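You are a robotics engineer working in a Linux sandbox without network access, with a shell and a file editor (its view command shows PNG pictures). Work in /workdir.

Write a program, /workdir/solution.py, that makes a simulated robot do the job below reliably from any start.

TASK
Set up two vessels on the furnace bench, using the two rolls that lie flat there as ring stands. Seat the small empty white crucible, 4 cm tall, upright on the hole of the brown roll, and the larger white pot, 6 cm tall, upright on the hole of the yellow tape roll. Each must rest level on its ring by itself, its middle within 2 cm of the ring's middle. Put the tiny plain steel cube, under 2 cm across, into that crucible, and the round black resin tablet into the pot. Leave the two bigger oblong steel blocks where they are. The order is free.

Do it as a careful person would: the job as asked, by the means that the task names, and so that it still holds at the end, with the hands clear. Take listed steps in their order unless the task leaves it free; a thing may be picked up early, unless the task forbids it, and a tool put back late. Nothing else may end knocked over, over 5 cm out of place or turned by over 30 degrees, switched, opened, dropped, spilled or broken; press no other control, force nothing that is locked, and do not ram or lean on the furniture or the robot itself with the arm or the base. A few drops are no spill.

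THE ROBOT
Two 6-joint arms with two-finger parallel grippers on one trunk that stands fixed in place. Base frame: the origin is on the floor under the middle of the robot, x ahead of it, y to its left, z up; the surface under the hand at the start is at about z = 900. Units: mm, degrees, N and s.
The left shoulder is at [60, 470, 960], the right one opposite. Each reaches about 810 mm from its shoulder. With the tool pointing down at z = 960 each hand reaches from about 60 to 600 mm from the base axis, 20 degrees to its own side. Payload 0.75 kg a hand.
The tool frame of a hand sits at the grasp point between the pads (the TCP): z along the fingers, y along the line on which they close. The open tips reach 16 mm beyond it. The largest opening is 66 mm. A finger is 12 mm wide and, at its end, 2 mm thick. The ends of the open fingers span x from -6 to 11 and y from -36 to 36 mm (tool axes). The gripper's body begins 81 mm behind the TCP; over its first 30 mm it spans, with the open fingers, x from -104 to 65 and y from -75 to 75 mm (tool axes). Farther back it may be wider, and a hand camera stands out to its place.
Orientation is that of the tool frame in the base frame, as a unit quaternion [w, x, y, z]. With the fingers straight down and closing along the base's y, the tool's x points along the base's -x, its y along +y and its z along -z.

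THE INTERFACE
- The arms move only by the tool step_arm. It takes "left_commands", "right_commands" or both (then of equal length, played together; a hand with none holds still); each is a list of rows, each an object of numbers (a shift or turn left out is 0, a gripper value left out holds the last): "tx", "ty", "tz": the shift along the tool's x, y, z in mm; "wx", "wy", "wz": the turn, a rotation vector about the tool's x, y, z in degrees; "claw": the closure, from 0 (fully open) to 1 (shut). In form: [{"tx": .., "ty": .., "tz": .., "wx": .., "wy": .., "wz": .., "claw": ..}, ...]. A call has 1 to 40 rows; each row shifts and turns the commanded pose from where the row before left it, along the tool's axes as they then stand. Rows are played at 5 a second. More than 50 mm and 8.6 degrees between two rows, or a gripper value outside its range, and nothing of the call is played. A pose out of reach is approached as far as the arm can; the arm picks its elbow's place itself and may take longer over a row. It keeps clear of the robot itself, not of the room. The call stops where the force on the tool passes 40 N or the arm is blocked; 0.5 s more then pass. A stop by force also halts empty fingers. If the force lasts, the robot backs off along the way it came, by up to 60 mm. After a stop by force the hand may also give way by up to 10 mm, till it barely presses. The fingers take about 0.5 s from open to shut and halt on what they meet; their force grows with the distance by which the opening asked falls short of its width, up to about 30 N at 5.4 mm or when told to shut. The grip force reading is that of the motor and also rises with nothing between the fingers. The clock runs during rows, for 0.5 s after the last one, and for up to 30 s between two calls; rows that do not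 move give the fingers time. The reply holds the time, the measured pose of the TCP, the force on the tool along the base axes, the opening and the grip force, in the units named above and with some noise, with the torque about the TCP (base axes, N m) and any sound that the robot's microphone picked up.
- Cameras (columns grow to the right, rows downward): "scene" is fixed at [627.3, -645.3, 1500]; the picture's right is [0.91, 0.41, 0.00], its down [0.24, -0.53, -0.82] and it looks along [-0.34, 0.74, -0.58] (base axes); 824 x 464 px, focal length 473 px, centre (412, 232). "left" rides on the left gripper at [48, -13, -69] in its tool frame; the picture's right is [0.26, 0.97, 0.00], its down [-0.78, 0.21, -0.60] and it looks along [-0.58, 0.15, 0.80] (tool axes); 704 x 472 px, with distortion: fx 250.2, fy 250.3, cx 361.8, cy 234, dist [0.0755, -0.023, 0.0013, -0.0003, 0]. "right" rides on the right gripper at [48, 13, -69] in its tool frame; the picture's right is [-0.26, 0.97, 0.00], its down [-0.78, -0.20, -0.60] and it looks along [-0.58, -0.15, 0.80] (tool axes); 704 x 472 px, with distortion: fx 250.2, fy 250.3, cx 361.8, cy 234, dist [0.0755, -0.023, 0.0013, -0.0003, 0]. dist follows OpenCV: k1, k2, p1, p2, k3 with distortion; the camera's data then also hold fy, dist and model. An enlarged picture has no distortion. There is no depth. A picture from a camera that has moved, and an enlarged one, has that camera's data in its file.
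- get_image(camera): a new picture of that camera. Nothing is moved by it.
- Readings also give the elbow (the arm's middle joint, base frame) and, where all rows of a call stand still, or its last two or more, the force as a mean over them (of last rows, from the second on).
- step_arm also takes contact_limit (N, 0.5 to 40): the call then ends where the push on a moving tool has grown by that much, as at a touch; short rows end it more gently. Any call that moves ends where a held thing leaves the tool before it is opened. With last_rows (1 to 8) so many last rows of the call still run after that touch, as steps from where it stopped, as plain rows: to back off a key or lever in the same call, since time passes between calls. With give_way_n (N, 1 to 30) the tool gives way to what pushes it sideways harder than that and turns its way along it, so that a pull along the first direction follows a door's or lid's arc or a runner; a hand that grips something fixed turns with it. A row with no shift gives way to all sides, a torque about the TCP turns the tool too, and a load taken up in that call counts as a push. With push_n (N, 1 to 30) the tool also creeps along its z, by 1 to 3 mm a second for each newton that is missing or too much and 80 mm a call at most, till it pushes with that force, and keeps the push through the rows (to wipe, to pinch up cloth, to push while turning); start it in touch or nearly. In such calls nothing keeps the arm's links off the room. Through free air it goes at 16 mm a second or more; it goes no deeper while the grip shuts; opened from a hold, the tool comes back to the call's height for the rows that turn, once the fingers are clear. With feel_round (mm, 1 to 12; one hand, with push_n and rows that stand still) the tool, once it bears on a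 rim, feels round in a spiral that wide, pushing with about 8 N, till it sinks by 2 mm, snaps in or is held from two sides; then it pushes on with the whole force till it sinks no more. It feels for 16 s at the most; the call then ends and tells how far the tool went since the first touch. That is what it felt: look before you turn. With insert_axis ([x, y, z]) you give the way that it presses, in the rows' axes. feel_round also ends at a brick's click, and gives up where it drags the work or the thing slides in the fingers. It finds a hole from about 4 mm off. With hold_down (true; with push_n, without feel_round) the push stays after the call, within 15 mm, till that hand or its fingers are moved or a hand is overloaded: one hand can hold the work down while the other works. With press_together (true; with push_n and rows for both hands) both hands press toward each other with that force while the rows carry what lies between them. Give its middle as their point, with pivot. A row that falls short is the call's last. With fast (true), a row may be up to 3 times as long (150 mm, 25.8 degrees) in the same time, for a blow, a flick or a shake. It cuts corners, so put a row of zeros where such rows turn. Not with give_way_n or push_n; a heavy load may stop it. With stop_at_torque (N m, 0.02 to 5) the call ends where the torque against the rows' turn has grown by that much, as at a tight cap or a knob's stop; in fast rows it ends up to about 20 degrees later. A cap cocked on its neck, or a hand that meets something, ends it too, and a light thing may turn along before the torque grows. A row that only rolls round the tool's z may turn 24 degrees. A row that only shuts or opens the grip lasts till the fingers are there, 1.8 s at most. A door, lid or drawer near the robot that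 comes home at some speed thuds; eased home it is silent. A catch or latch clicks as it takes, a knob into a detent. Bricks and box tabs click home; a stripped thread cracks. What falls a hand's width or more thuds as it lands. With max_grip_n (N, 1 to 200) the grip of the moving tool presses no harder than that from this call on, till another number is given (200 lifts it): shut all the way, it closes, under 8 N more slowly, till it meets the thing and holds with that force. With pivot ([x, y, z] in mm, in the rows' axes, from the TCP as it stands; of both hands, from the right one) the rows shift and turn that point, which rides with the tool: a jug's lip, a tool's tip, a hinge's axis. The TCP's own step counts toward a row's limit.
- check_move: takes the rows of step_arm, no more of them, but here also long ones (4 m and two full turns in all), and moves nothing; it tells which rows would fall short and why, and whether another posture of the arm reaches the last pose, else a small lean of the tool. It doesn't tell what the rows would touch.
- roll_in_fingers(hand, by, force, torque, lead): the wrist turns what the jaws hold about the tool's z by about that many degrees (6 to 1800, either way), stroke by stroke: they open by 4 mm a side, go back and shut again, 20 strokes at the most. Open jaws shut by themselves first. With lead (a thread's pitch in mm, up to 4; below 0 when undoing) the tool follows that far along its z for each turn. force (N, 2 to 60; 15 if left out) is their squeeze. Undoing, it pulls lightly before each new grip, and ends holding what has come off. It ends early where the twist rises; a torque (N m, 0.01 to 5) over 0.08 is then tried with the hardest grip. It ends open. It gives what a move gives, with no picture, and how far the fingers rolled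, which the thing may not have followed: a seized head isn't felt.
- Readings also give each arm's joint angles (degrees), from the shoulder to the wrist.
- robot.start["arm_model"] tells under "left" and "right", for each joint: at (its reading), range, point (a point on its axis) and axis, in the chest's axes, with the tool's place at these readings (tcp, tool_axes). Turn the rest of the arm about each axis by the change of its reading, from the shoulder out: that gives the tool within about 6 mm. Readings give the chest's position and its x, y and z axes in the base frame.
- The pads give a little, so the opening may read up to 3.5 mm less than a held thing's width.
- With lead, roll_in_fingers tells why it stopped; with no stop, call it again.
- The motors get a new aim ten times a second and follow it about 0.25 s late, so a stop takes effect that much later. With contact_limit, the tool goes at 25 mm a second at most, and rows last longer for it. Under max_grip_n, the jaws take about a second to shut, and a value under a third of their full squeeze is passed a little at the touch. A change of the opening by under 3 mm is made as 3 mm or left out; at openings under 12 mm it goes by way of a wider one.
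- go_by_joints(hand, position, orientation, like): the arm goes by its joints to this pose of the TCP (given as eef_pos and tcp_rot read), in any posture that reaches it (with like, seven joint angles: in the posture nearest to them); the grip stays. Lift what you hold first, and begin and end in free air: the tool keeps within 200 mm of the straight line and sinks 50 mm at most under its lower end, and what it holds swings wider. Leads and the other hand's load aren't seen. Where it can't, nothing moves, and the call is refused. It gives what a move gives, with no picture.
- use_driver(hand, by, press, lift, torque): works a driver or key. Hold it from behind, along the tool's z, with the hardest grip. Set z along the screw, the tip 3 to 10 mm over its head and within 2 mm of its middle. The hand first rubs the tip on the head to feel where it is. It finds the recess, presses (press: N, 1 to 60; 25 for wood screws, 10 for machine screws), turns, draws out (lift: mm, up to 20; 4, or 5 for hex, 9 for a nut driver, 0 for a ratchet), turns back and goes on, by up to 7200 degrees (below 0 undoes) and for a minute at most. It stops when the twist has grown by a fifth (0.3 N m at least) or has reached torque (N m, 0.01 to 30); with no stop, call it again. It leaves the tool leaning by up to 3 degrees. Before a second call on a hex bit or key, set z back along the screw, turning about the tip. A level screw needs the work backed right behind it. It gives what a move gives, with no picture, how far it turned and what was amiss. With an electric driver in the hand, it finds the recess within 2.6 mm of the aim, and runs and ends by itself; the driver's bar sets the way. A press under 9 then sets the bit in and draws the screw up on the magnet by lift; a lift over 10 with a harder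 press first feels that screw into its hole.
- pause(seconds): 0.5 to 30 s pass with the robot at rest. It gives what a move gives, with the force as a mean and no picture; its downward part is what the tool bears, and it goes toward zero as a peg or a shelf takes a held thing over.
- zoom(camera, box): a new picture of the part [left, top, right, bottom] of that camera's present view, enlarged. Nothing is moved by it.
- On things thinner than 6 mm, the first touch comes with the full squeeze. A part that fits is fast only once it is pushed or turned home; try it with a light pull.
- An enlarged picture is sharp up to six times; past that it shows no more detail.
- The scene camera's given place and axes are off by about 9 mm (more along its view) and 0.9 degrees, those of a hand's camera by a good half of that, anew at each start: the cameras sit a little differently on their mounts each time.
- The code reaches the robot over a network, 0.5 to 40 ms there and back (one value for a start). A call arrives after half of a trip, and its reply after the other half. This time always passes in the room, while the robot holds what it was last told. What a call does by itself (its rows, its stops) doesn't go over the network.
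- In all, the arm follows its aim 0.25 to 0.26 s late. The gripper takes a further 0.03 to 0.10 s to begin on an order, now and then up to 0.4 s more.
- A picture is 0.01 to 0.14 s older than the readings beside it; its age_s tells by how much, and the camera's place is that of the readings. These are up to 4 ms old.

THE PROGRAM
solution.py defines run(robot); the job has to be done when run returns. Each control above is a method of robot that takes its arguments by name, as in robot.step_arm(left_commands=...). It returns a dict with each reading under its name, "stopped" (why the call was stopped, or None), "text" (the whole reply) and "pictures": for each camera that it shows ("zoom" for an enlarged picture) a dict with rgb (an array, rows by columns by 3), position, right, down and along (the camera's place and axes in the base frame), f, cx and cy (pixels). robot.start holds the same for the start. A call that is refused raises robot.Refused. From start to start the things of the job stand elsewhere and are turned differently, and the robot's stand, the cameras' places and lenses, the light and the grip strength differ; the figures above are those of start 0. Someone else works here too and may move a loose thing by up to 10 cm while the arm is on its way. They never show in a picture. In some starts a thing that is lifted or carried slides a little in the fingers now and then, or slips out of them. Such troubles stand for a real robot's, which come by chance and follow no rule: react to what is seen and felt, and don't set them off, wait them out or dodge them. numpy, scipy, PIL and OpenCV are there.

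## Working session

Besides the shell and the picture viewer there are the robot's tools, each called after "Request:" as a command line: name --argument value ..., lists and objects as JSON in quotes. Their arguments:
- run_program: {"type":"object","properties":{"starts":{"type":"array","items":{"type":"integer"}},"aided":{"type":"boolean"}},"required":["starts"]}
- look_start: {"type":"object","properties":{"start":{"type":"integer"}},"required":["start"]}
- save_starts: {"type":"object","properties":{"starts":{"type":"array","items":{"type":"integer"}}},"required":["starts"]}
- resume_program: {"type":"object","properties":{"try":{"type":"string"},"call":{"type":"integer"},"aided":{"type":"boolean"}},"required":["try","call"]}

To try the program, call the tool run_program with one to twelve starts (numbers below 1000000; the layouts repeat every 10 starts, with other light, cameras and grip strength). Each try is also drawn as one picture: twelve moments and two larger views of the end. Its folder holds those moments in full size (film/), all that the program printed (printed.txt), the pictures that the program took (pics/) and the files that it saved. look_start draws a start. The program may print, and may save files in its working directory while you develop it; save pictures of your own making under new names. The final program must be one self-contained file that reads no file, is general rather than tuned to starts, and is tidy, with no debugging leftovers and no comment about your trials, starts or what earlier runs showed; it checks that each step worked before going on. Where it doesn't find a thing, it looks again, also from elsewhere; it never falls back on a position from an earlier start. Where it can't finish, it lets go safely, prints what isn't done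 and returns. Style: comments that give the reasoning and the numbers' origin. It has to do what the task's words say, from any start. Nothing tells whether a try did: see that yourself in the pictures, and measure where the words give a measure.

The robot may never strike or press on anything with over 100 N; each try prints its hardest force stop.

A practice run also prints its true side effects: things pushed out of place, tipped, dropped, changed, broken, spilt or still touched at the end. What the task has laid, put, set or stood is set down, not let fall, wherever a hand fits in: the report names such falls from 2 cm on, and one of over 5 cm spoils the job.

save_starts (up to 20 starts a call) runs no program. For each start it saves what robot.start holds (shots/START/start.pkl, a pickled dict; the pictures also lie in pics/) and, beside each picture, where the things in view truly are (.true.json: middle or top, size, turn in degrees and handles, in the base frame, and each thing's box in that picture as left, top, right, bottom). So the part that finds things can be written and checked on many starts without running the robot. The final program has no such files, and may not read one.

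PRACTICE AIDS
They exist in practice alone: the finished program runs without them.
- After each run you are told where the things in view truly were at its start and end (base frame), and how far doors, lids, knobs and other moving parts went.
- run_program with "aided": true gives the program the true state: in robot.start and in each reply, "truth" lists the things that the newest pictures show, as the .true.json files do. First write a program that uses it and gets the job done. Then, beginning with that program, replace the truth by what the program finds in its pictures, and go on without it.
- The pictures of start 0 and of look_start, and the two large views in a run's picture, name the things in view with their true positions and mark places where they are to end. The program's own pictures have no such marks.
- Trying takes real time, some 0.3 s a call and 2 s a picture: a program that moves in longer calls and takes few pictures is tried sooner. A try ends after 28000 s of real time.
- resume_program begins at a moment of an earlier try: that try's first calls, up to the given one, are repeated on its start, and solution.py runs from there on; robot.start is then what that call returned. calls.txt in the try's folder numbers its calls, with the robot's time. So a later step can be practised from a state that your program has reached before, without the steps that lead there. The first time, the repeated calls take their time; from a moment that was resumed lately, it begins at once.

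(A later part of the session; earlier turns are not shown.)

```bash
cd /workdir; cat src/3_sight.py
```

```text
# ---------------------------------------------------------------------------------------------
# Edges in a picture.
# ---------------------------------------------------------------------------------------------

class View:
    """One picture, ready for measuring. Points are given in the camera's frame."""

    def __init__(self, camera, picture):
        self.camera, self.given = camera, camera_pose(picture)
        self.focal = np.float32([picture["f"], picture.get("fy", picture["f"])])
        self.centre = np.float32([picture["cx"], picture["cy"]]) - 0.5
        self.distortion = np.float32(picture.get("dist", np.zeros(5)))
        self.size = np.array(picture["rgb"].shape[1::-1])
        # In the logarithm an edge is as strong in dim light as in bright; the offset keeps the
        # grain of black things small.
        self.image = cv2.GaussianBlur(np.log(picture["rgb"].astype(np.float32) + 25), (0, 0), 0.8)
        gx, gy = (cv2.Sobel(self.image, cv2.CV_32F, 1 - k, k) / 8 for k in (0, 1))
        xx, xy, yy = (cv2.GaussianBlur((a * b).mean(2), (0, 0), 1.0)
                      for a, b in ((gx, gx), (gx, gy), (gy, gy)))
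        self.strength = np.sqrt(xx + yy)
        self.faint = max(0.006, 2.5 * np.percentile(self.strength, 30))
        # Twice the angle of the edge at each pixel, as a vector that fades with faint edges.
        self.directions = np.dstack([xx - yy, 2 * xy]) / (xx + yy + self.faint ** 2)[..., None]
        self.mask = None

    def without(self, segments):
        """The same view, blind within three pixels of some line segments."""
        view = copy.copy(self)
        view.mask = np.ones(self.strength.shape, np.uint8)
        cv2.polylines(view.mask, np.int32(np.round(self.pixels(segments))), False, 0, 6)
        view.directions = self.directions * view.mask[..., None]
        return view

    def pixels(self, points):
        depth = np.maximum(points[..., 2], 1.0)
        x, y = (np.clip(points[..., k] / depth, -4, 4) for k in (0, 1))
        if self.distortion.any():
            k1, k2, p1, p2 = self.distortion[:4]
            r2 = np.minimum(x * x + y * y, 3.2)  # the polynomial only holds inside the picture
            gain = 1 + r2 * (k1 + k2 * r2) + 2 * (p1 * y + p2 * x)
            x, y = x * gain + p2 * r2, y * gain + p1 * r2
        return np.stack([x, y], -1) * self.focal + self.centre

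    def shows(self, points):
        pixels = self.pixels(points)
        shown = (points[..., 2] > 10) & ((pixels > 4) & (pixels < self.size - 5)).all(-1)
        if self.mask is not None:
            column, row = np.int32(np.round(pixels[shown])).T
            shown[shown] = self.mask[row, column]
        return shown

    def scale(self, points):
        """Pixels per mm."""
        return self.focal[0] / norm(points)

    @staticmethod
    def sample(image, pixels):
        flat = np.float32(pixels).reshape(-1, pixels.shape[-2], 2)
        return cv2.remap(image, flat, None, cv2.INTER_LINEAR).reshape(pixels.shape[:-1] + (-1,))

    def agreement(self, pixels, normals):
        """1 where a clear edge has the given normal, 0 on plain ground, -1 across an edge."""
        x, y = normals.T
        found = self.sample(self.directions, pixels)
        return found[..., 0] * (x * x - y * y) + found[..., 1] * (2 * x * y)

    def nearest_edges(self, pixels, normals, polarity, reach):
        """How far along each normal the best edge lies, and how strong it is."""
        k = np.arange(-reach, reach + 1)
        line = pixels[:, None] + np.arange(-reach - 2, reach + 3)[:, None] * normals[:, None]
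        along = (normals[:, ::-1] * [1, -1])[:, None]
        profile = sum(self.sample(self.image, line + j * along) for j in (-1, 0, 1)) / 3
        slope = (profile[:, 2:] - profile[:, :-2]) / 2
        strength = np.sqrt((slope ** 2).mean(2)) * (slope.mean(2) * polarity[:, None] >= 0)
        before, here, after = strength[:, :-2], strength[:, 1:-1], strength[:, 2:]
        peaks = here * ((here >= before) & (here > after))
        best = np.argmax(np.sqrt(peaks) * np.exp(-(k / (0.8 * reach)) ** 2), 1)
        a, b, c, peak = (v[np.arange(len(best)), best] for v in (before, here, after, peaks))
        return k[best] + np.clip((a - c) / np.minimum(2 * (a - 2 * b + c), -1e-9), -0.5, 0.5), peak


class Outline:
    """Samples, some pixels apart, of the edges that a body at `relative` shows to a view."""

    def __init__(self, view, body, relative, hidden=None, gap=3.0):
        self.body, self.support, self.least_support = body, 0.0, 0.0
        eye, parts = place(inv(relative)), []
        for solid in body.solids:
            index, polarity = solid.edges_from(eye)
            parts.append((solid.points[index], solid.steps[index], solid.outward[index], polarity))
        self.points, self.steps, outward, polarity = map(np.concatenate, zip(*parts))
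        seen = apply(relative, self.points)
        pixels, normals = self.project(view, relative)
        outside = view.pixels(apply(relative, self.points + 0.01 * outward)) - pixels
        polarity = polarity * np.sign((outside * normals).sum(1))
        length = norm(view.pixels(apply(relative, self.points + self.steps)) - pixels)
        spaced = np.diff(np.cumsum(np.minimum(length, 50)) // gap, prepend=0) > 0
        keep = spaced & view.shows(seen)
        if hidden and keep.any():
            keep[keep] = ~hidden(seen[keep], body)
        self.share = keep.sum() / max(spaced.sum(), 1)
        self.points, self.steps, self.polarity = self.points[keep], self.steps[keep], polarity[keep]
        self.scale = np.median(view.scale(seen[keep])) if keep.any() else 0.0

    def __len__(self):
        return len(self.points)

    def project(self, view, relative):
        pixels = view.pixels(apply(relative, self.points))
        along = view.pixels(apply(relative, self.points + 0.1 * self.steps)) - pixels
        return pixels, along[:, ::-1] * [1, -1] / (norm(along)[:, None] + 1e-9)

    def measure(self, view, relatives, reach):
        """Misfits, their change from the first pose to each of the others, and their weights.

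        Also notes the support: the share of the samples that lie on an edge of the picture, over
        all of them and in the direction where it is least.
        """
        pixels, normals = self.project(view, relatives[0])
        noise = np.hypot(0.4, self.body.tolerance * self.scale)
        reach = int(max(reach, 2.5 * noise))
        misfit, strength = view.nearest_edges(pixels, normals, self.polarity, reach)
        clear = view.agreement(pixels + misfit[:, None] * normals, normals) > 0.35
        clear &= strength > 0.7 * view.faint
        matched = clear & (np.abs(misfit) < 0.4 + 1.5 * noise)
        self.support = matched.mean()
        across = (normals @ circle(1, 0)[:16, :2].T) ** 4
        self.least_support = (matched @ across / (across.sum(0) + 1)).min()
        change = ((view.pixels(apply(relatives[1:], self.points)) - pixels) * normals).sum(-1)
        spread = max(noise, reach / 4)
        weight = clear * strength / (strength + view.faint) / (spread ** 2 + misfit ** 2)
        return misfit, change, weight * min(1, self.body.count / len(self))


# ---------------------------------------------------------------------------------------------
# What the robot believes, and how a picture changes that.
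# ---------------------------------------------------------------------------------------------

# Spreads of a pose: along x, y, z and about them.
ON_BENCH = np.array([5, 5, 0.3, 0.1, 0.1, 8])
PERCHED = np.array([5, 5, 3, 6, 6, 0])
IN_HAND = np.array([2, 1, 2, 2, 4, 4])
SCENE_CAMERA = np.array([10, 10, 10, 0.7, 0.7, 0.7])

# Every place on the bench before the furnace and the oven, in the furniture's frame.
GROUND = grid(2.5 * np.arange(180), 2.5 * np.arange(-180, 320), [0])

# About 0.8 of the outline of a thing in its place lies on edges, and 0.1 if it has gone. A chance
# fit has up to 0.3, and more if the outline has few samples or is the best of a whole search.
GONE = 0.25


def blurred(values, width):
    """Values for the places of GROUND, smoothed over some millimetres."""
    return cv2.GaussianBlur(np.float32(values).reshape(180, -1), (0, 0), width / 2.5).ravel()


def confirmed(outline):
    return outline.support > 0.3 + 1.2 / np.sqrt(max(len(outline), 50))


def recognised(outline):
    return (outline.share > 0.5 and outline.least_support > 0.3
            and outline.support > 0.36 + 1.6 / np.sqrt(len(outline)))


class World:
    """The filter: six numbers for the scene camera and for each body, and each arm's errors."""

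    def __init__(self, start):
        self.arms = {name: Arm(name, start) for name in ("left", "right")}
        self.things = make_things()
        self.furniture, self.fittings = make_furniture()
        spreads = list(SCENE_CAMERA)
        for owner in (*self.arms.values(), self.furniture, *self.things.values()):
            spread = ARM_SPREAD if isinstance(owner, Arm) else np.zeros(6)
            owner.slot = slice(len(spreads), len(spreads) + len(spread))
            spreads += list(spread)
        self.state = np.zeros(len(spreads))
        self.covariance = np.diag(np.square(spreads))

    # Poses; given a stack of states, these give a stack of poses.

    def tool(self, arm, state=None):
        state = self.state if state is None else state
        return arm.true_pose(arm.joints, state[..., arm.slot])

    def pose(self, body, state=None):
        state = self.state if state is None else state
        T = nudge(body.base, state[..., body.slot]) if body.slot else body.base
        return self.tool(body.holder, state) @ T if body.holder else T

    def camera(self, view, state=None):
        state = self.state if state is None else state
        if view.camera not in self.arms:
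            return nudge(view.given, state[..., :6])
        arm = self.arms[view.camera]
        return self.tool(arm, state) @ nudge(arm.mount, state[..., arm.slot][..., MOUNT])

    def placed(self):
        return [thing for thing in self.things.values() if thing.base is not None]

    # Changes that do not come from a picture.

    def put(self, body, T, spread, holder=None):
        """Start a body's estimate afresh, at T in the base frame or in its holder's tool frame."""
        body.base, body.holder, body.doubted, body.searched = T, holder, False, 0
        self.state[body.slot] = 0
        self.covariance[body.slot] = self.covariance[:, body.slot] = 0
        self.loosen(body.slot, spread)

    def loosen(self, slot, spread):
        self.covariance[slot, slot] += np.diag(np.square(spread))

    def arm_moved(self, arm, distance):
        """The play holds for some 150 mm, and what is in the fingers may have crept."""
        keep = np.exp(-distance / 150)
        play = slice(arm.slot.start + PLAY.start, arm.slot.start + PLAY.stop)
        self.state[play] *= keep
        self.covariance[play] *= keep
        self.covariance[:, play] *= keep
        self.loosen(play, ARM_SPREAD[PLAY] * np.sqrt(1.02 - keep ** 2))
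        if arm.load:
            self.loosen(arm.load.slot, IN_HAND / 4)

    # Occlusion.

    def arm_solids(self, arm):
        """(solid, pose) for the fingers, and for the rest of the arm."""
        T = self.tool(arm)
        fingers = [(part, T @ frame) for frame in finger_frames(arm.opening)
                   for part in (FINGER_TIP, FINGER_ROOT)]
        rest = [(part, T) for part in (HAND_CAMERA, *HAND_PARTS)]
        return fingers, rest + [(LINK, link) for link in arm.links(arm.joints)[:2]]

    def screen(self, view):
        """A test for points in the camera's frame: are they hidden, other than by a given body?"""
        blockers = [(thing.shape, self.pose(thing), thing, 1.0) for thing in self.placed()]
        if self.furniture.base is not None:
            T = self.pose(self.furniture)
            # Shrunk a little, the boxes hide neither their own edges nor what stands on them.
            blockers += [(box, T, None, -2.0) for box in self.furniture.solids + self.fittings]
        for arm in self.arms.values():
            fingers, rest = self.arm_solids(arm)
            if arm.name == view.camera:
                blockers += [(solid, T, FINGER_TIP, 1.0) for solid, T in fingers]
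            else:
                blockers += [(*part, None, 4.0) for part in fingers + rest]
        camera = self.camera(view)
        blockers = [(solid, inv(T) @ camera, owner, grow) for solid, T, owner, grow in blockers]

        def hidden(points, body):
            result = np.zeros(len(points), bool)
            rays = points / norm(points)[:, None]
            for solid, T, owner, grow in blockers:
                if owner and body and owner in (body, body.solids[0]):
                    continue
                middle = (solid.middle - place(T)) @ T[:3, :3]
                near = middle @ middle - (rays @ middle) ** 2 < (solid.radius + 5) ** 2
                if near.any():
                    result[near] |= solid.hides(place(T), apply(T, points[near]), grow)
            return result
        return hidden

    # Fitting.

    def outlines(self, view, bodies, state):
        hidden, camera = self.screen(view), inv(self.camera(view, state))
        found = [Outline(view, body, camera @ self.pose(body, state), hidden) for body in bodies]
        return [outline for outline in found if len(outline) >= 8]

    def relatives(self, view, outlines, states):
        cameras = inv(self.camera(view, states))
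        return [cameras @ self.pose(outline.body, states) for outline in outlines]

    def fit(self, view, outlines, state, covariance, reaches=(6, 4, 3, 2, 2)):
        """Iterated Kalman update from `state` on; edges are sought ever nearer to the outlines."""
        free = np.flatnonzero(np.diag(covariance) > 0)
        prior, step = covariance[np.ix_(free, free)], 0.01
        probes = np.vstack([np.zeros(len(state)), step * np.eye(len(state))[free]])
        state, covariance = state.copy(), covariance.copy()
        for reach in reaches:
            information, pull = np.zeros_like(prior), np.zeros(len(free))
            for outline, T in zip(outlines, self.relatives(view, outlines, state + probes)):
                used = np.flatnonzero(np.abs(T[1:] - T[0]).max((1, 2)) > 1e-7)
                misfit, change, weight = outline.measure(view, T[np.r_[0, used + 1]], reach)
                information[np.ix_(used, used)] += (change * weight) @ change.T / step ** 2
                pull[used] += change @ (weight * misfit) / step
            posterior = np.linalg.solve(np.eye(len(free)) + prior @ information, prior)
            pull += information @ (state - self.state)[free]
            state[free] = self.state[free] + posterior @ pull
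        covariance[np.ix_(free, free)] = (posterior + posterior.T) / 2
        return state, covariance

    def align(self, view, outlines):
        """A start for the fit: try a grid along the three ways the outlines are least sure in."""
        values, vectors = np.linalg.eigh(self.covariance)
        ways = (vectors * np.sqrt(np.maximum(values, 0))).T
        outlines = [copy.copy(outline) for outline in outlines]
        for outline in outlines:
            every = 1 + len(outline) * len(outlines) // 300
            outline.points, outline.steps = outline.points[::every], outline.steps[::every]

        def pixels(states):
            return np.concatenate([view.pixels(apply(T, outline.points)) for outline, T in
                                   zip(outlines, self.relatives(view, outlines, states))], -2)

        normals = np.concatenate([outline.project(view, T)[1] for outline, T in
                                  zip(outlines, self.relatives(view, outlines, self.state))])
        flow = ((pixels(self.state + ways / 100) - pixels(self.state)) * normals).sum(-1) * 100
        mix, spreads = np.linalg.svd(flow / np.sqrt(len(normals)), full_matrices=False)[:2]
        # Out to three standard deviations, in steps of about one and a half pixels.
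        counts = np.minimum(np.round(2 * spreads[:3]), [16, 14, 7]).astype(int)
        trials = grid(*(np.arange(-n, n + 1) * 3 / max(n, 1) for n in counts))
        states = self.state + trials @ mix[:, :3].T @ ways
        scores = view.agreement(pixels(states), normals).mean(-1) - 0.004 * norm(trials) ** 2
        return states[scores.argmax()], spreads[0]

    def update(self, view, bodies):
        """Fit the bodies together and keep the result; those that the picture denies are left out.

        Returns the outlines of the bodies that are in view.
        """
        outlines = self.outlines(view, bodies, self.state)
        trusted = outlines
        while trusted:
            state, spread = self.align(view, trusted)
            if spread > 3:
                state = self.fit(view, trusted, state, self.covariance, (10, 8, 6))[0]
                bodies = [outline.body for outline in trusted] if trusted is not outlines else bodies
                fresh = self.outlines(view, bodies, state) or trusted
                outlines = [outline for outline in outlines if outline not in trusted] + fresh
                trusted = fresh
            state, covariance = self.fit(view, trusted, state, self.covariance)
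            denied = [outline.support for outline in trusted if not confirmed(outline)]
            if not denied:
                self.state, self.covariance = state, covariance
                break
            trusted = [outline for outline in trusted
                       if confirmed(outline) or outline.support > min(denied) + 0.1]
        return outlines

    def fingers(self, view):
        arm = self.arms.get(view.camera)
        return [Body("finger", [FINGER_TIP], base=frame, holder=arm)
                for frame in finger_frames(arm.opening)] if arm else []

    def absorb(self, view):
        """Learn from a picture. Returns the things that it shows where they were believed to be."""
        self.update(view, self.fingers(view))
        bodies = [body for body in (self.furniture, *self.things.values()) if body.base is not None]
        shown = []
        for outline in self.update(view, bodies):
            thing, gone = outline.body, outline.support < GONE
            size = outline.scale * thing.shape.radius  # in pixels; small outlines are less telling
            if confirmed(outline):
                shown.append(thing)
                thing.doubted = False
            elif thing is not self.furniture and outline.share > 0.4 and size > (12 if gone else 22):
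                thing.doubted, thing.last_seen = True, place(self.pose(thing))
                if gone and size > 22 and not thing.holder:
                    thing.base = None
        return shown

    # Searching.

    def ground(self, thing, clearance, perches=False):
        """The places on the bench, and which of them are so far from all else that stands there.

        With `perches`, places on a flat top that a thing could fall onto count as well.
        """
        room = self.pose(self.furniture)
        spots = apply(room, GROUND) * [1, 1, 0] + BENCH_Z * UP
        plate, *tall = self.furniture.solids[1:] + self.fittings
        others = [(other.shape, self.pose(other), other.name) for other in self.placed()
                  if other is not thing and not other.holder and not other.doubted]
        others = [(plate, room, "plate"), *others] + [(box, room, "") for box in tall]
        free, probes = np.ones(len(spots), bool), spots + 10 * UP
        for solid, T, name in others:
            near = np.flatnonzero(norm(spots - apply(T, solid.middle[None])) < solid.radius + 100)
            gap = solid.distance(apply(inv(T), probes[near]))
            on_top = (gap < -1) & (perches and name.endswith(("plate", "roll", "block")))
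            free[near] &= on_top | (gap > clearance)
            sunk = SINKS.get((thing.name, name), 0) * (norm((spots[near] - place(T))[:, :2]) < 10)
            spots[near, 2] += on_top * (solid.heights[-1] - sunk)
        return spots, free

    def likeliest(self, thing):
        """The best place to search next, and its odds: 1 where it was never searched.

        A thing is likely to be near where it was last seen, or else among the other things.
        """
        spots, free = self.ground(thing, 0.5 * thing.shape.radius, thing.handled)
        hints = [place(self.pose(other)) for other in self.placed() if not other.holder]
        hints = [thing.last_seen] if thing.last_seen is not None else hints or [spots.mean(0)]
        distance = np.min([norm((spots - hint)[:, :2]) for hint in hints], 0)
        odds = free * 0.4 ** thing.searched / (1 + (distance / 100) ** 4)
        k = np.argmax(odds * blurred(odds, 25))
        thing.searched = thing.searched + (norm(spots - spots[k]) < 30)  # even if it stays hidden
        return spots[k], odds[k]

    def candidates(self, view, body, spots, hidden=None):
        """The poses on the given spots at which the body's edges agree best with the picture."""
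        camera = inv(self.camera(view))
        scores = np.zeros((len(spots), len(body.rests)))
        # Within 80 mm the same edges face the camera.
        cells = (spots[:, :2] // 80) @ [1000, 1]
        for cell in np.unique(cells):
            chosen = cells == cell
            middle = spots[chosen].mean(0)
            offsets = np.float32((spots[chosen] - middle) @ camera[:3, :3].T)[:, None]
            for k, rest in enumerate(body.rests):
                T = camera @ shift(middle) @ rest
                gap = max(3, body.shape.radius * view.scale(place(T)) / (25 if hidden else 4))
                outline = Outline(view, body, T, hidden, gap)
                if len(outline):
                    pixels = view.pixels(np.float32(apply(T, outline.points)) + offsets)
                    scores[chosen, k] = view.agreement(pixels, outline.project(view, T)[1]).mean(1)
        best, poses = scores.max(1), []
        while len(poses) < 5 and best.max(initial=0) > 0.15:
            k = best.argmax()
            poses.append(shift(spots[k]) @ body.rests[scores[k].argmax()])
            best[norm(spots - spots[k]) < 12] = 0
        return poses

    def try_pose(self, view, body, solids, T, spread):
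        """Fit a body alone, starting at T, without keeping anything: its outline and its pose."""
        trial = copy.copy(self)
        trial.state, trial.covariance = self.state.copy(), np.zeros_like(self.covariance)
        before = vars(body).copy()
        body.solids = solids
        trial.put(body, T, spread)
        outlines = trial.outlines(view, [body], trial.state)
        if outlines:
            state = trial.fit(view, outlines, trial.state, trial.covariance, (4, 3, 2, 2))[0]
            T = trial.pose(body, state)
        vars(body).update(before)
        return (outlines[0] if outlines else None), T

    def shade(self, view, points, body):
        """The median colour, as a logarithm, at those of some points that are in sight."""
        points = apply(inv(self.camera(view)), points)
        points = points[view.shows(points) & ~self.screen(view)(points, body)]
        if not len(points):
            return np.full(3, np.nan)
        return np.median(view.sample(view.image, view.pixels(points)), 0)

    def colour(self, view, thing, T):
        """The colour of a thing's top, or of its rim, against the bench around it."""
        inset = 0.95 if thing.shape.wall else 0.8
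        top = apply(T, thing.shape.rings[-1] * [inset, inset, 1])
        bench = circle(thing.shape.radius + 20, BENCH_Z) + place(T) * [1, 1, 0]
        return self.shade(view, top, thing) - self.shade(view, bench, None)

    def unexplained(self, view, thing):
        """The view without the edges of all else that is known: chance fits are made of those."""
        bodies = [self.furniture, *self.fingers(view), *self.placed()]
        bodies = [body for body in bodies if body is not thing and not body.doubted]
        outlines = self.outlines(view, bodies, self.state)
        segments = [apply(T, outline.points[:, None] + [[-0.5], [0.5]] * outline.steps[:, None])
                    for outline, T in zip(outlines, self.relatives(view, outlines, self.state))]
        return view.without(np.concatenate(segments)) if segments else view

    def find(self, view, thing, near=None, within=130):
        """Search the bench, or a part of it, for a thing. True if it was found."""
        spots, free = self.ground(thing, 0.5 * thing.shape.radius, thing.handled)
        if near is not None:
            free &= norm((spots - near)[:, :2]) < within
        middles = apply(inv(self.camera(view)), spots + 0.6 * thing.height * UP)
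        # Under 8 pixels in radius, any speck would fit.
        size = view.scale(middles) * thing.shape.radius
        seen = free & view.shows(middles) & (size > 8)
        seen[seen] = ~self.screen(view)(middles[seen], thing)
        if not seen.any():
            return False
        thing.searched = thing.searched + seen * np.minimum(size / 20, 1)
        # Places just out of sight compete too, or half of a thing's edges would be fitted beside it.
        usable = free & (blurred(seen, 8) > 0.02)
        rest, fits = self.unexplained(view, thing), []
        for start, solids in itertools.product(self.candidates(rest, thing, spots[usable]),
                                               thing.variants):
            spread = ON_BENCH * [1, 1, 1, 1, 1, isinstance(thing.shape, Box) or lean(start) > 45]
            if apply(start, thing.shape.rings)[..., 2].min() > BENCH_Z + 5:
                spread = np.maximum(spread, PERCHED)
            # The camera's height is as unsure as 2 mm, which from near by changes a thing's size.
            outline, T = self.try_pose(rest, thing, solids, start, np.maximum(spread, 2 * np.eye(6)[2]))
            if outline and recognised(outline) and thing.colour(self.colour(view, thing, T)):
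                # It takes a clearly better fit to change one's mind about which side is up.
                fits.append((outline.support + 0.04 * (solids is thing.solids), solids,
                             raised(T, start[2, 3] - T[2, 3]), spread))
        if fits:
            _, thing.solids, T, spread = max(fits, key=lambda fit: fit[0])
            # The wide spread ties the new place to the errors of the camera that saw it.
            self.put(thing, T, spread * [6, 6, 1, 1, 1, 1])
            self.state, self.covariance = self.fit(
                view, self.outlines(view, [thing], self.state), self.state, self.covariance, (3, 2))
        return bool(fits)

    def look_inside(self, view, thing):
        """1 if a view shows a thing in its vessel, -1 if that looks empty, 0 if it cannot tell."""
        vessel = thing.vessel
        T = inv(self.camera(view)) @ self.pose(vessel)
        eye, mouth = place(inv(T)), vessel.shape.radii[-1] - vessel.shape.wall
        if eye[2] < vessel.height or view.scale(place(T)) * mouth < 22:
            return 0
        # The middle of the vessel at the height of a content's top, where it is seen past the rim.
        points = grid(*2 * [np.arange(-13, 13, 0.5)], [22])
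        points = points[norm(points[:, :2]) < 13]
        crossing = points + (eye - points) * (vessel.height - 22) / (eye[2] - 22)
        seen = apply(T, points)
        keep = (norm(crossing[:, :2]) < mouth - 3) & view.shows(seen)
        keep &= ~self.screen(view)(seen, vessel)
        if keep.mean() < 0.5:
            return 0
        pixels = view.pixels(seen[keep])
        if thing.colour is is_black:
            # Against the rim, an empty floor has a log brightness of -0.4 to -0.7, the tablet -1.1.
            rim = apply(self.pose(vessel), vessel.shape.rings[-1] * [0.95, 0.95, 1])
            shade = np.median(view.sample(view.image, pixels), 0) - self.shade(view, rim, vessel)
            return 1 if shade.mean() < -0.92 else -1
        # An empty vessel is softly shaded, by under 0.1 a pixel; the cube's edges have 0.14 or more.
        return 1 if np.percentile(view.sample(view.strength, pixels), 97) > 0.115 else -1

    def find_furniture(self, view):
        """The robot stands somewhere in front of the bench, about square to it."""
        furniture, spots = self.furniture, grid(np.arange(150, 480, 5), np.arange(-520, 200, 5),
                                                [BENCH_Z])
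        # A fit is easily caught by neighbouring edges. So it is begun again from around the best
        # so far, with another height of the camera and another x, y and yaw of the furniture.
        varied = np.eye(len(self.state))[[2, *furniture.slot.start + np.array([0, 1, 5])]]
        kicks = grid([0, -8, 8], [0, -12, 12], [0, -12, 12], [0, -1.2, 1.2]) @ varied
        for T in self.candidates(view, furniture, spots, self.screen(view)):
            self.put(furniture, T, [30, 30, 0.3, 0.05, 0.05, 2])
            outlines, support, best = self.outlines(view, [furniture], self.state), 0, self.state
            for kick in np.tile(kicks, (2, 1)) if outlines else ():
                state, covariance = self.fit(view, outlines, best + kick, self.covariance,
                                             (9, 6, 4, 3, 2, 2))
                if outlines[0].support > support:
                    support, best = outlines[0].support, state
            if support > 0.55:
                self.state, self.covariance = best, covariance
                # From now on the things tell more: its corners are round and its seams many.
                furniture.count = 1
                return True
            furniture.base = None
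        return False
```

```bash
cd /workdir; cat src/4_motion.py
```

```text
# ---------------------------------------------------------------------------------------------
# Choosing poses and ways.
# ---------------------------------------------------------------------------------------------

# The joints' ranges, less a reserve. With a straighter elbow, friction alone reads as the 40 N
# that stop a move; with a straighter wrist, its two rolls swing about.
LOWEST = np.array([-170, -95, 30, -110, 15, -165])
HIGHEST = np.array([170, 65, 165, 110, 122, 165])

# Surface points of the arm, each part with the margin that it keeps beyond an obstacle's own.
TIP_SKIN, ROOT_SKIN, LINK_SKIN = FINGER_TIP.skin(2.5), FINGER_ROOT.skin(10), LINK.skin(30)
HAND_SKINS = [part.skin(14) for part in (HAND_CAMERA, *HAND_PARTS)]
AMPLE = 20.0  # more room than this is worth nothing
TRAVEL_ROOM = 10.0  # a moving tool strays from its line by up to this much


class Planner:
    """What an arm would meet with a given opening, and with a thing `held` at a pose in the tool.

    The `partner` is the thing that the fingers are meant to come close to. The other arm only
    counts if it is among the `bystanders`: it is moved away before the work begins.
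    """

    def __init__(self, world, arm, opening, busy=None, held=None, partner=None, bystanders=()):
        self.arm, self.errors, self.start = arm, world.state[arm.slot], world.tool(arm)
        self.loaded = held is not None
        # A thing never sits in the hand quite as planned, so the reserves may then be drawn on.
        self.slack = 1.0 if arm.load else 0.0
        self.parts = [(0, LINK_SKIN, 10), (1, LINK_SKIN, 10)]
        self.parts += [(2, skin, 5) for skin in HAND_SKINS]
        for frame in finger_frames(opening):
            self.parts += [(2, apply(frame, TIP_SKIN), 0), (2, apply(frame, ROOT_SKIN), 2)]
        if self.loaded:
            self.parts.append((2, apply(held, busy.shape.skin(6)), 0))
        room = inv(world.pose(world.furniture))
        bench, plate, *tall = world.furniture.solids + world.fittings
        self.obstacles = [(bench, room, 2), (plate, room, 1.5)] + [(box, room, 3.5) for box in tall]
        self.obstacles += [(thing.shape, inv(world.pose(thing)), 1 if thing is partner else 2.5)
                           for thing in world.placed() if thing is partner or thing is not busy]
        for other in bystanders:
            self.obstacles += [(box, inv(T), 30) for box, T in world.arm_solids(other)[1]]

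    def joints(self, poses):
        return self.arm.joints_for(poses, self.errors)

    def strain(self, poses):
        """The cost of the postures; infinite beyond the joints' ranges."""
        q = self.joints(poses)
        _, _, elbow, roll, wrist, spin = q.T
        cost = (0.002 * np.maximum(65 - elbow, 0) ** 3 + 5 * (roll / 60) ** 2 + 6 * (spin / 90) ** 2
                + 0.8 * np.maximum(np.abs(wrist - 72) - 38, 0))
        excess = np.maximum(LOWEST - q, q - HIGHEST).max(-1)
        return np.where(excess < 3 * self.slack, cost + 30 * np.maximum(excess, 0), np.inf)

    def gaps(self, poses):
        """For each obstacle and each pose, the gap beyond the margins."""
        gaps = np.full((len(self.obstacles), len(poses)), AMPLE)
        frames = (*self.arm.links(self.arm.inverse(poses))[:2], poses)
        for gap, (solid, T, margin) in zip(gaps, self.obstacles):
            local = [T @ frame for frame in frames]
            for link, cloud, own in self.parts:
                middle = cloud.mean(0, keepdims=True)
                rough = solid.distance(apply(local[link], middle))[:, 0] - norm(cloud - middle).max()
                near = rough - margin - own < gap
                if near.any():
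                    exact = solid.distance(apply(local[link][near], cloud)).min(1)
                    gap[near] = np.minimum(gap[near], exact - margin - own)
        return gaps

    def in_between(self, point, eyes):
        """How many obstacles are at the sight lines from some eyes to a point."""
        return sum(solid.hides(apply(T, point[None])[0], apply(T, eyes), grow)
                   for solid, T, _ in self.obstacles for grow in (0, 8))

    def room(self, poses):
        return self.gaps(poses).min(0)

    def cost(self, *stages):
        """The cost of passing through several stacks of poses: strain and lack of room."""
        cost = np.max([self.strain(poses) for poses in stages], 0)
        gaps = np.full((len(self.obstacles), len(cost)), AMPLE)
        for poses in stages:
            alive = np.isfinite(cost) & (gaps >= -self.slack).all(0)
            if alive.any():
                gaps[:, alive] = np.minimum(gaps[:, alive], self.gaps(poses[alive]))
        tightness = 100 / (1.5 + np.maximum(gaps, -1)) - 100 / (1.5 + AMPLE)
        return np.where((gaps >= -self.slack).all(0), cost + tightness.sum(0), np.inf)

    def waypoints(self, goal, needed):
        """The start and the goal, then poses above and behind these and the way between them."""
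        ends = np.array([self.start, goal])
        # The shortest turn of the hand may cross the end of a joint's range; the joints' own way
        # never does. It tilts the hand, though, which is undone for a load.
        between = self.arm.forward(np.linspace(*self.arm.inverse(ends), 5)[1:-1])
        if self.loaded:
            tilts = np.degrees(np.cross(between[:, :3, :3] @ self.start[2, :3], UP))
            between = nudge(between, np.c_[0 * tilts, tilts])
        offsets = shift(grid([0, -70, -150], [0], [0, 30, 70, 130]))
        poses = [backed(ends, 50)]
        for T in (*ends, nudge(self.start, difference(goal, self.start) / 2)):
            outward = place(T) - self.arm.shoulder
            neutral = np.degrees(np.arctan2(outward[1], outward[0])) - azimuth_of(T)
            poses += [offsets[1:] @ T, offsets[::3] @ nudge(T, [0, 0, 0, 0, 0, neutral])]
        poses = np.concatenate(poses + [offsets[::2] @ T for T in between])
        poses = poses[np.isfinite(self.strain(poses))]
        return np.concatenate([ends, poses[self.room(poses) > needed]])

    def passable(self, A, B, needed):
        poses = np.concatenate([[A], line(A, B, 12)])
        q = self.joints(poses)
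        ends = q[[0, -1]]
        if ((q < np.minimum(LOWEST, ends.min(0) - 1))
                | (q > np.maximum(HIGHEST, ends.max(0) + 1))).any():
            return False
        if np.abs(np.diff(q, axis=0)).max() > 25:
            return False
        # Near an end that has little room itself, the way need only open up gradually.
        room = self.room(poses)
        ramps = [room[end] - 0.5 + norm(place(poses) - place(poses[end])) * needed / 100
                 for end in (0, -1)]
        return (room >= np.minimum(np.min(ramps, 0), needed)).all()

    def route(self, goal, needed):
        """The corners of the shortest way with the needed room; none if there is no such way.

        Testing a leg is slow, so only those of the best way so far are tested.
        """
        nodes = self.waypoints(goal, needed)
        steps = difference(nodes[:, None], nodes[None])
        lengths = norm(steps[..., :3]) + norm(steps[..., 3:]) + 40
        if self.loaded:  # a load is carried low, in case it slips
            heights = place(nodes)[:, 2] - BENCH_Z
            lengths *= 1 + (heights[:, None] + heights) / 200
        np.fill_diagonal(lengths, 0)
        clear = set()
        while True:
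            distances, before = dijkstra(lengths, indices=0, return_predecessors=True)
            if not np.isfinite(distances[1]):
                return []
            way = [1]
            while way[0] != 0:
                way.insert(0, before[way[0]])
            for a, b in zip(way, way[1:]):
                if (a, b) not in clear and not self.passable(nodes[a], nodes[b], needed):
                    lengths[a, b] = 0
                    break
                clear.add((a, b))
            else:
                return nodes[way]


# ---------------------------------------------------------------------------------------------
# Moving and looking.
# ---------------------------------------------------------------------------------------------

BRISK, CAREFUL, GENTLE = 30, 18, 5  # mm in a row, at five rows a second


class Driver:
    """The robot's calls; each reply goes into the world."""

    def __init__(self, robot):
        self.robot, self.world = robot, World(robot.start)
        self.arms, self.things = self.world.arms, self.world.things

    def play(self, arm, rows, **options):
        try:
            reply = self.robot.step_arm(**{arm.name + "_commands": rows}, **options)
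        except self.robot.Refused as refusal:
            raise Mishap(f"a move was refused: {refusal}")
        before = arm.forward(arm.joints)
        for each in self.arms.values():
            each.read(reply)
        step = difference(arm.forward(arm.joints), before)
        self.world.arm_moved(arm, norm(step[:3]) + 3 * norm(step[3:]))
        if reply["stopped"]:
            arm.command = arm.joints + arm.droop
            raise Mishap(f"the {arm.name} arm stopped: {reply['stopped']}")

    def send(self, arm, commands):
        """Play joint commands. A last row stands still, so that the next picture is taken at rest."""
        commands = np.array([arm.command, *commands, commands[-1]])
        T = arm.forward(commands)
        steps = difference(inv(T[:-1]) @ T[1:], np.eye(4))
        rows = [dict(zip(("tx", "ty", "tz", "wx", "wy", "wz"), step)) for step in steps.tolist()]
        for first in range(0, len(rows), 40):
            self.play(arm, rows[first:first + 40])
            arm.command = commands[min(first + 40, len(rows))]

    def relax(self, arm):
        """Stop pressing: friction alone keeps the joints where they are."""
        self.send(arm, np.linspace(arm.command, arm.joints + arm.droop, 3)[1:])

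    def follow(self, arm, poses, touching=False):
        """Move the tool through true poses, leading each joint by its friction."""
        path = arm.joints_for(poses, self.world.state[arm.slot])
        side = np.clip((arm.command - arm.joints - arm.droop) / arm.friction, -1, 1)
        commands = [arm.command]
        for before, q in zip([arm.joints, *path], path):
            # A wish to turn by 0.06 degrees takes the lead right across to that side.
            side = np.clip(side + (q - before) / 0.03, -1, 1)
            aim = q + arm.droop + side * arm.friction
            step = difference(arm.forward(aim), arm.forward(commands[-1]))
            count = int(max(norm(step[:3]) / 45, norm(step[3:]) / 8)) + 1  # the rows' limits
            commands += list(np.linspace(commands[-1], aim, count + 1)[1:])
        self.send(arm, commands[1:])
        if not touching:
            # After a long move the miss is mostly a new droop; after a short one, half is chance.
            missed = np.clip(path[-1] - arm.joints, -1.5, 1.5) * (np.abs(side) == 1)
            far = min(norm(place(arm.forward(commands[-1]) - arm.forward(commands[0]))) / 100, 1)
            arm.droop += (0.45 + 0.35 * far) * missed
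            arm.friction = np.clip(arm.friction + 0.15 * (1 - far) * side * missed,
                                   0.5 * FRICTION, 1.6 * FRICTION)

    def miss(self, arm, T):
        """How far the tool is from a pose, counting a degree as half a millimetre."""
        step = difference(T, self.world.tool(arm))
        return max(norm(step[:3]), norm(step[3:]) / 2)

    def go(self, arm, T, pace, within=np.inf, touching=False):
        """Go straight to a pose, and correct what the readings then show beyond `within`."""
        for _ in range(4):
            self.follow(arm, line(self.world.tool(arm), T, pace), touching)
            if self.miss(arm, T) < within:
                break

    def held(self, arm):
        """The pose of an arm's load in its tool frame."""
        return inv(self.world.tool(arm)) @ self.world.pose(arm.load) if arm.load else None

    def planner(self, arm, partner=None):
        others = [other for other in self.arms.values() if other is not arm]
        return Planner(self.world, arm, arm.opening, arm.load, self.held(arm), partner, others)

    def travel(self, arm, goal):
        """Go round all obstacles to a pose; if it has to be through a narrow place, slowly."""
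        for room, pace in ((TRAVEL_ROOM, CAREFUL if arm.load else BRISK), (3, GENTLE)):
            corners = self.planner(arm).route(goal, room)
            legs = [line(A, B, pace) for A, B in zip(corners, corners[1:])]
            if legs:
                return self.follow(arm, np.concatenate(legs))
        raise Mishap(f"there is no clear way for the {arm.name} hand")

    def open_to(self, arm, opening, **options):
        self.play(arm, [{"claw": float(np.clip(1 - opening / MAX_OPENING, 0, 1))}, {}], **options)

    def picture(self, camera, around=None, span=None):
        """A new view, enlarged to `span` mm around a point if given; None if that is out of sight."""
        if around is None:
            view = View(camera, self.robot.get_image(camera=camera)["pictures"][camera])
        else:
            whole = View(camera, self.robot.start["pictures"][camera])
            point = apply(inv(self.world.camera(whole)), around[None])
            if not whole.shows(point)[0]:
                return None
            half = whole.size * np.clip(span * whole.scale(point) / whole.size[1], 1 / 12, 1 / 2)
            middle = np.clip(whole.pixels(point)[0], half, whole.size - half)
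            box = [int(edge) for edge in (*(middle - half), *(middle + half))]
            view = View(camera, self.robot.zoom(camera=camera, box=box)["pictures"]["zoom"])
        if camera in self.arms:  # the joints creep a little even at rest
            arm = self.arms[camera]
            arm.joints = arm.inverse(view.given @ inv(arm.mount))
        return view

    def study(self, view, near=None):
        """Take in a view and search it for what is missing. Returns the things that it shows."""
        if view is None:
            return []
        shown = self.world.absorb(view)
        for thing in self.things.values():
            if thing.vessel and thing.vessel.missing:
                continue  # seen in a vessel that is not known, it would seem to lie on the bench
            if thing.missing and self.world.find(view, thing, near):
                shown.append(thing)
            elif thing.base is None and thing.vessel in shown:
                thing.votes += self.world.look_inside(view, thing)
        return shown
```

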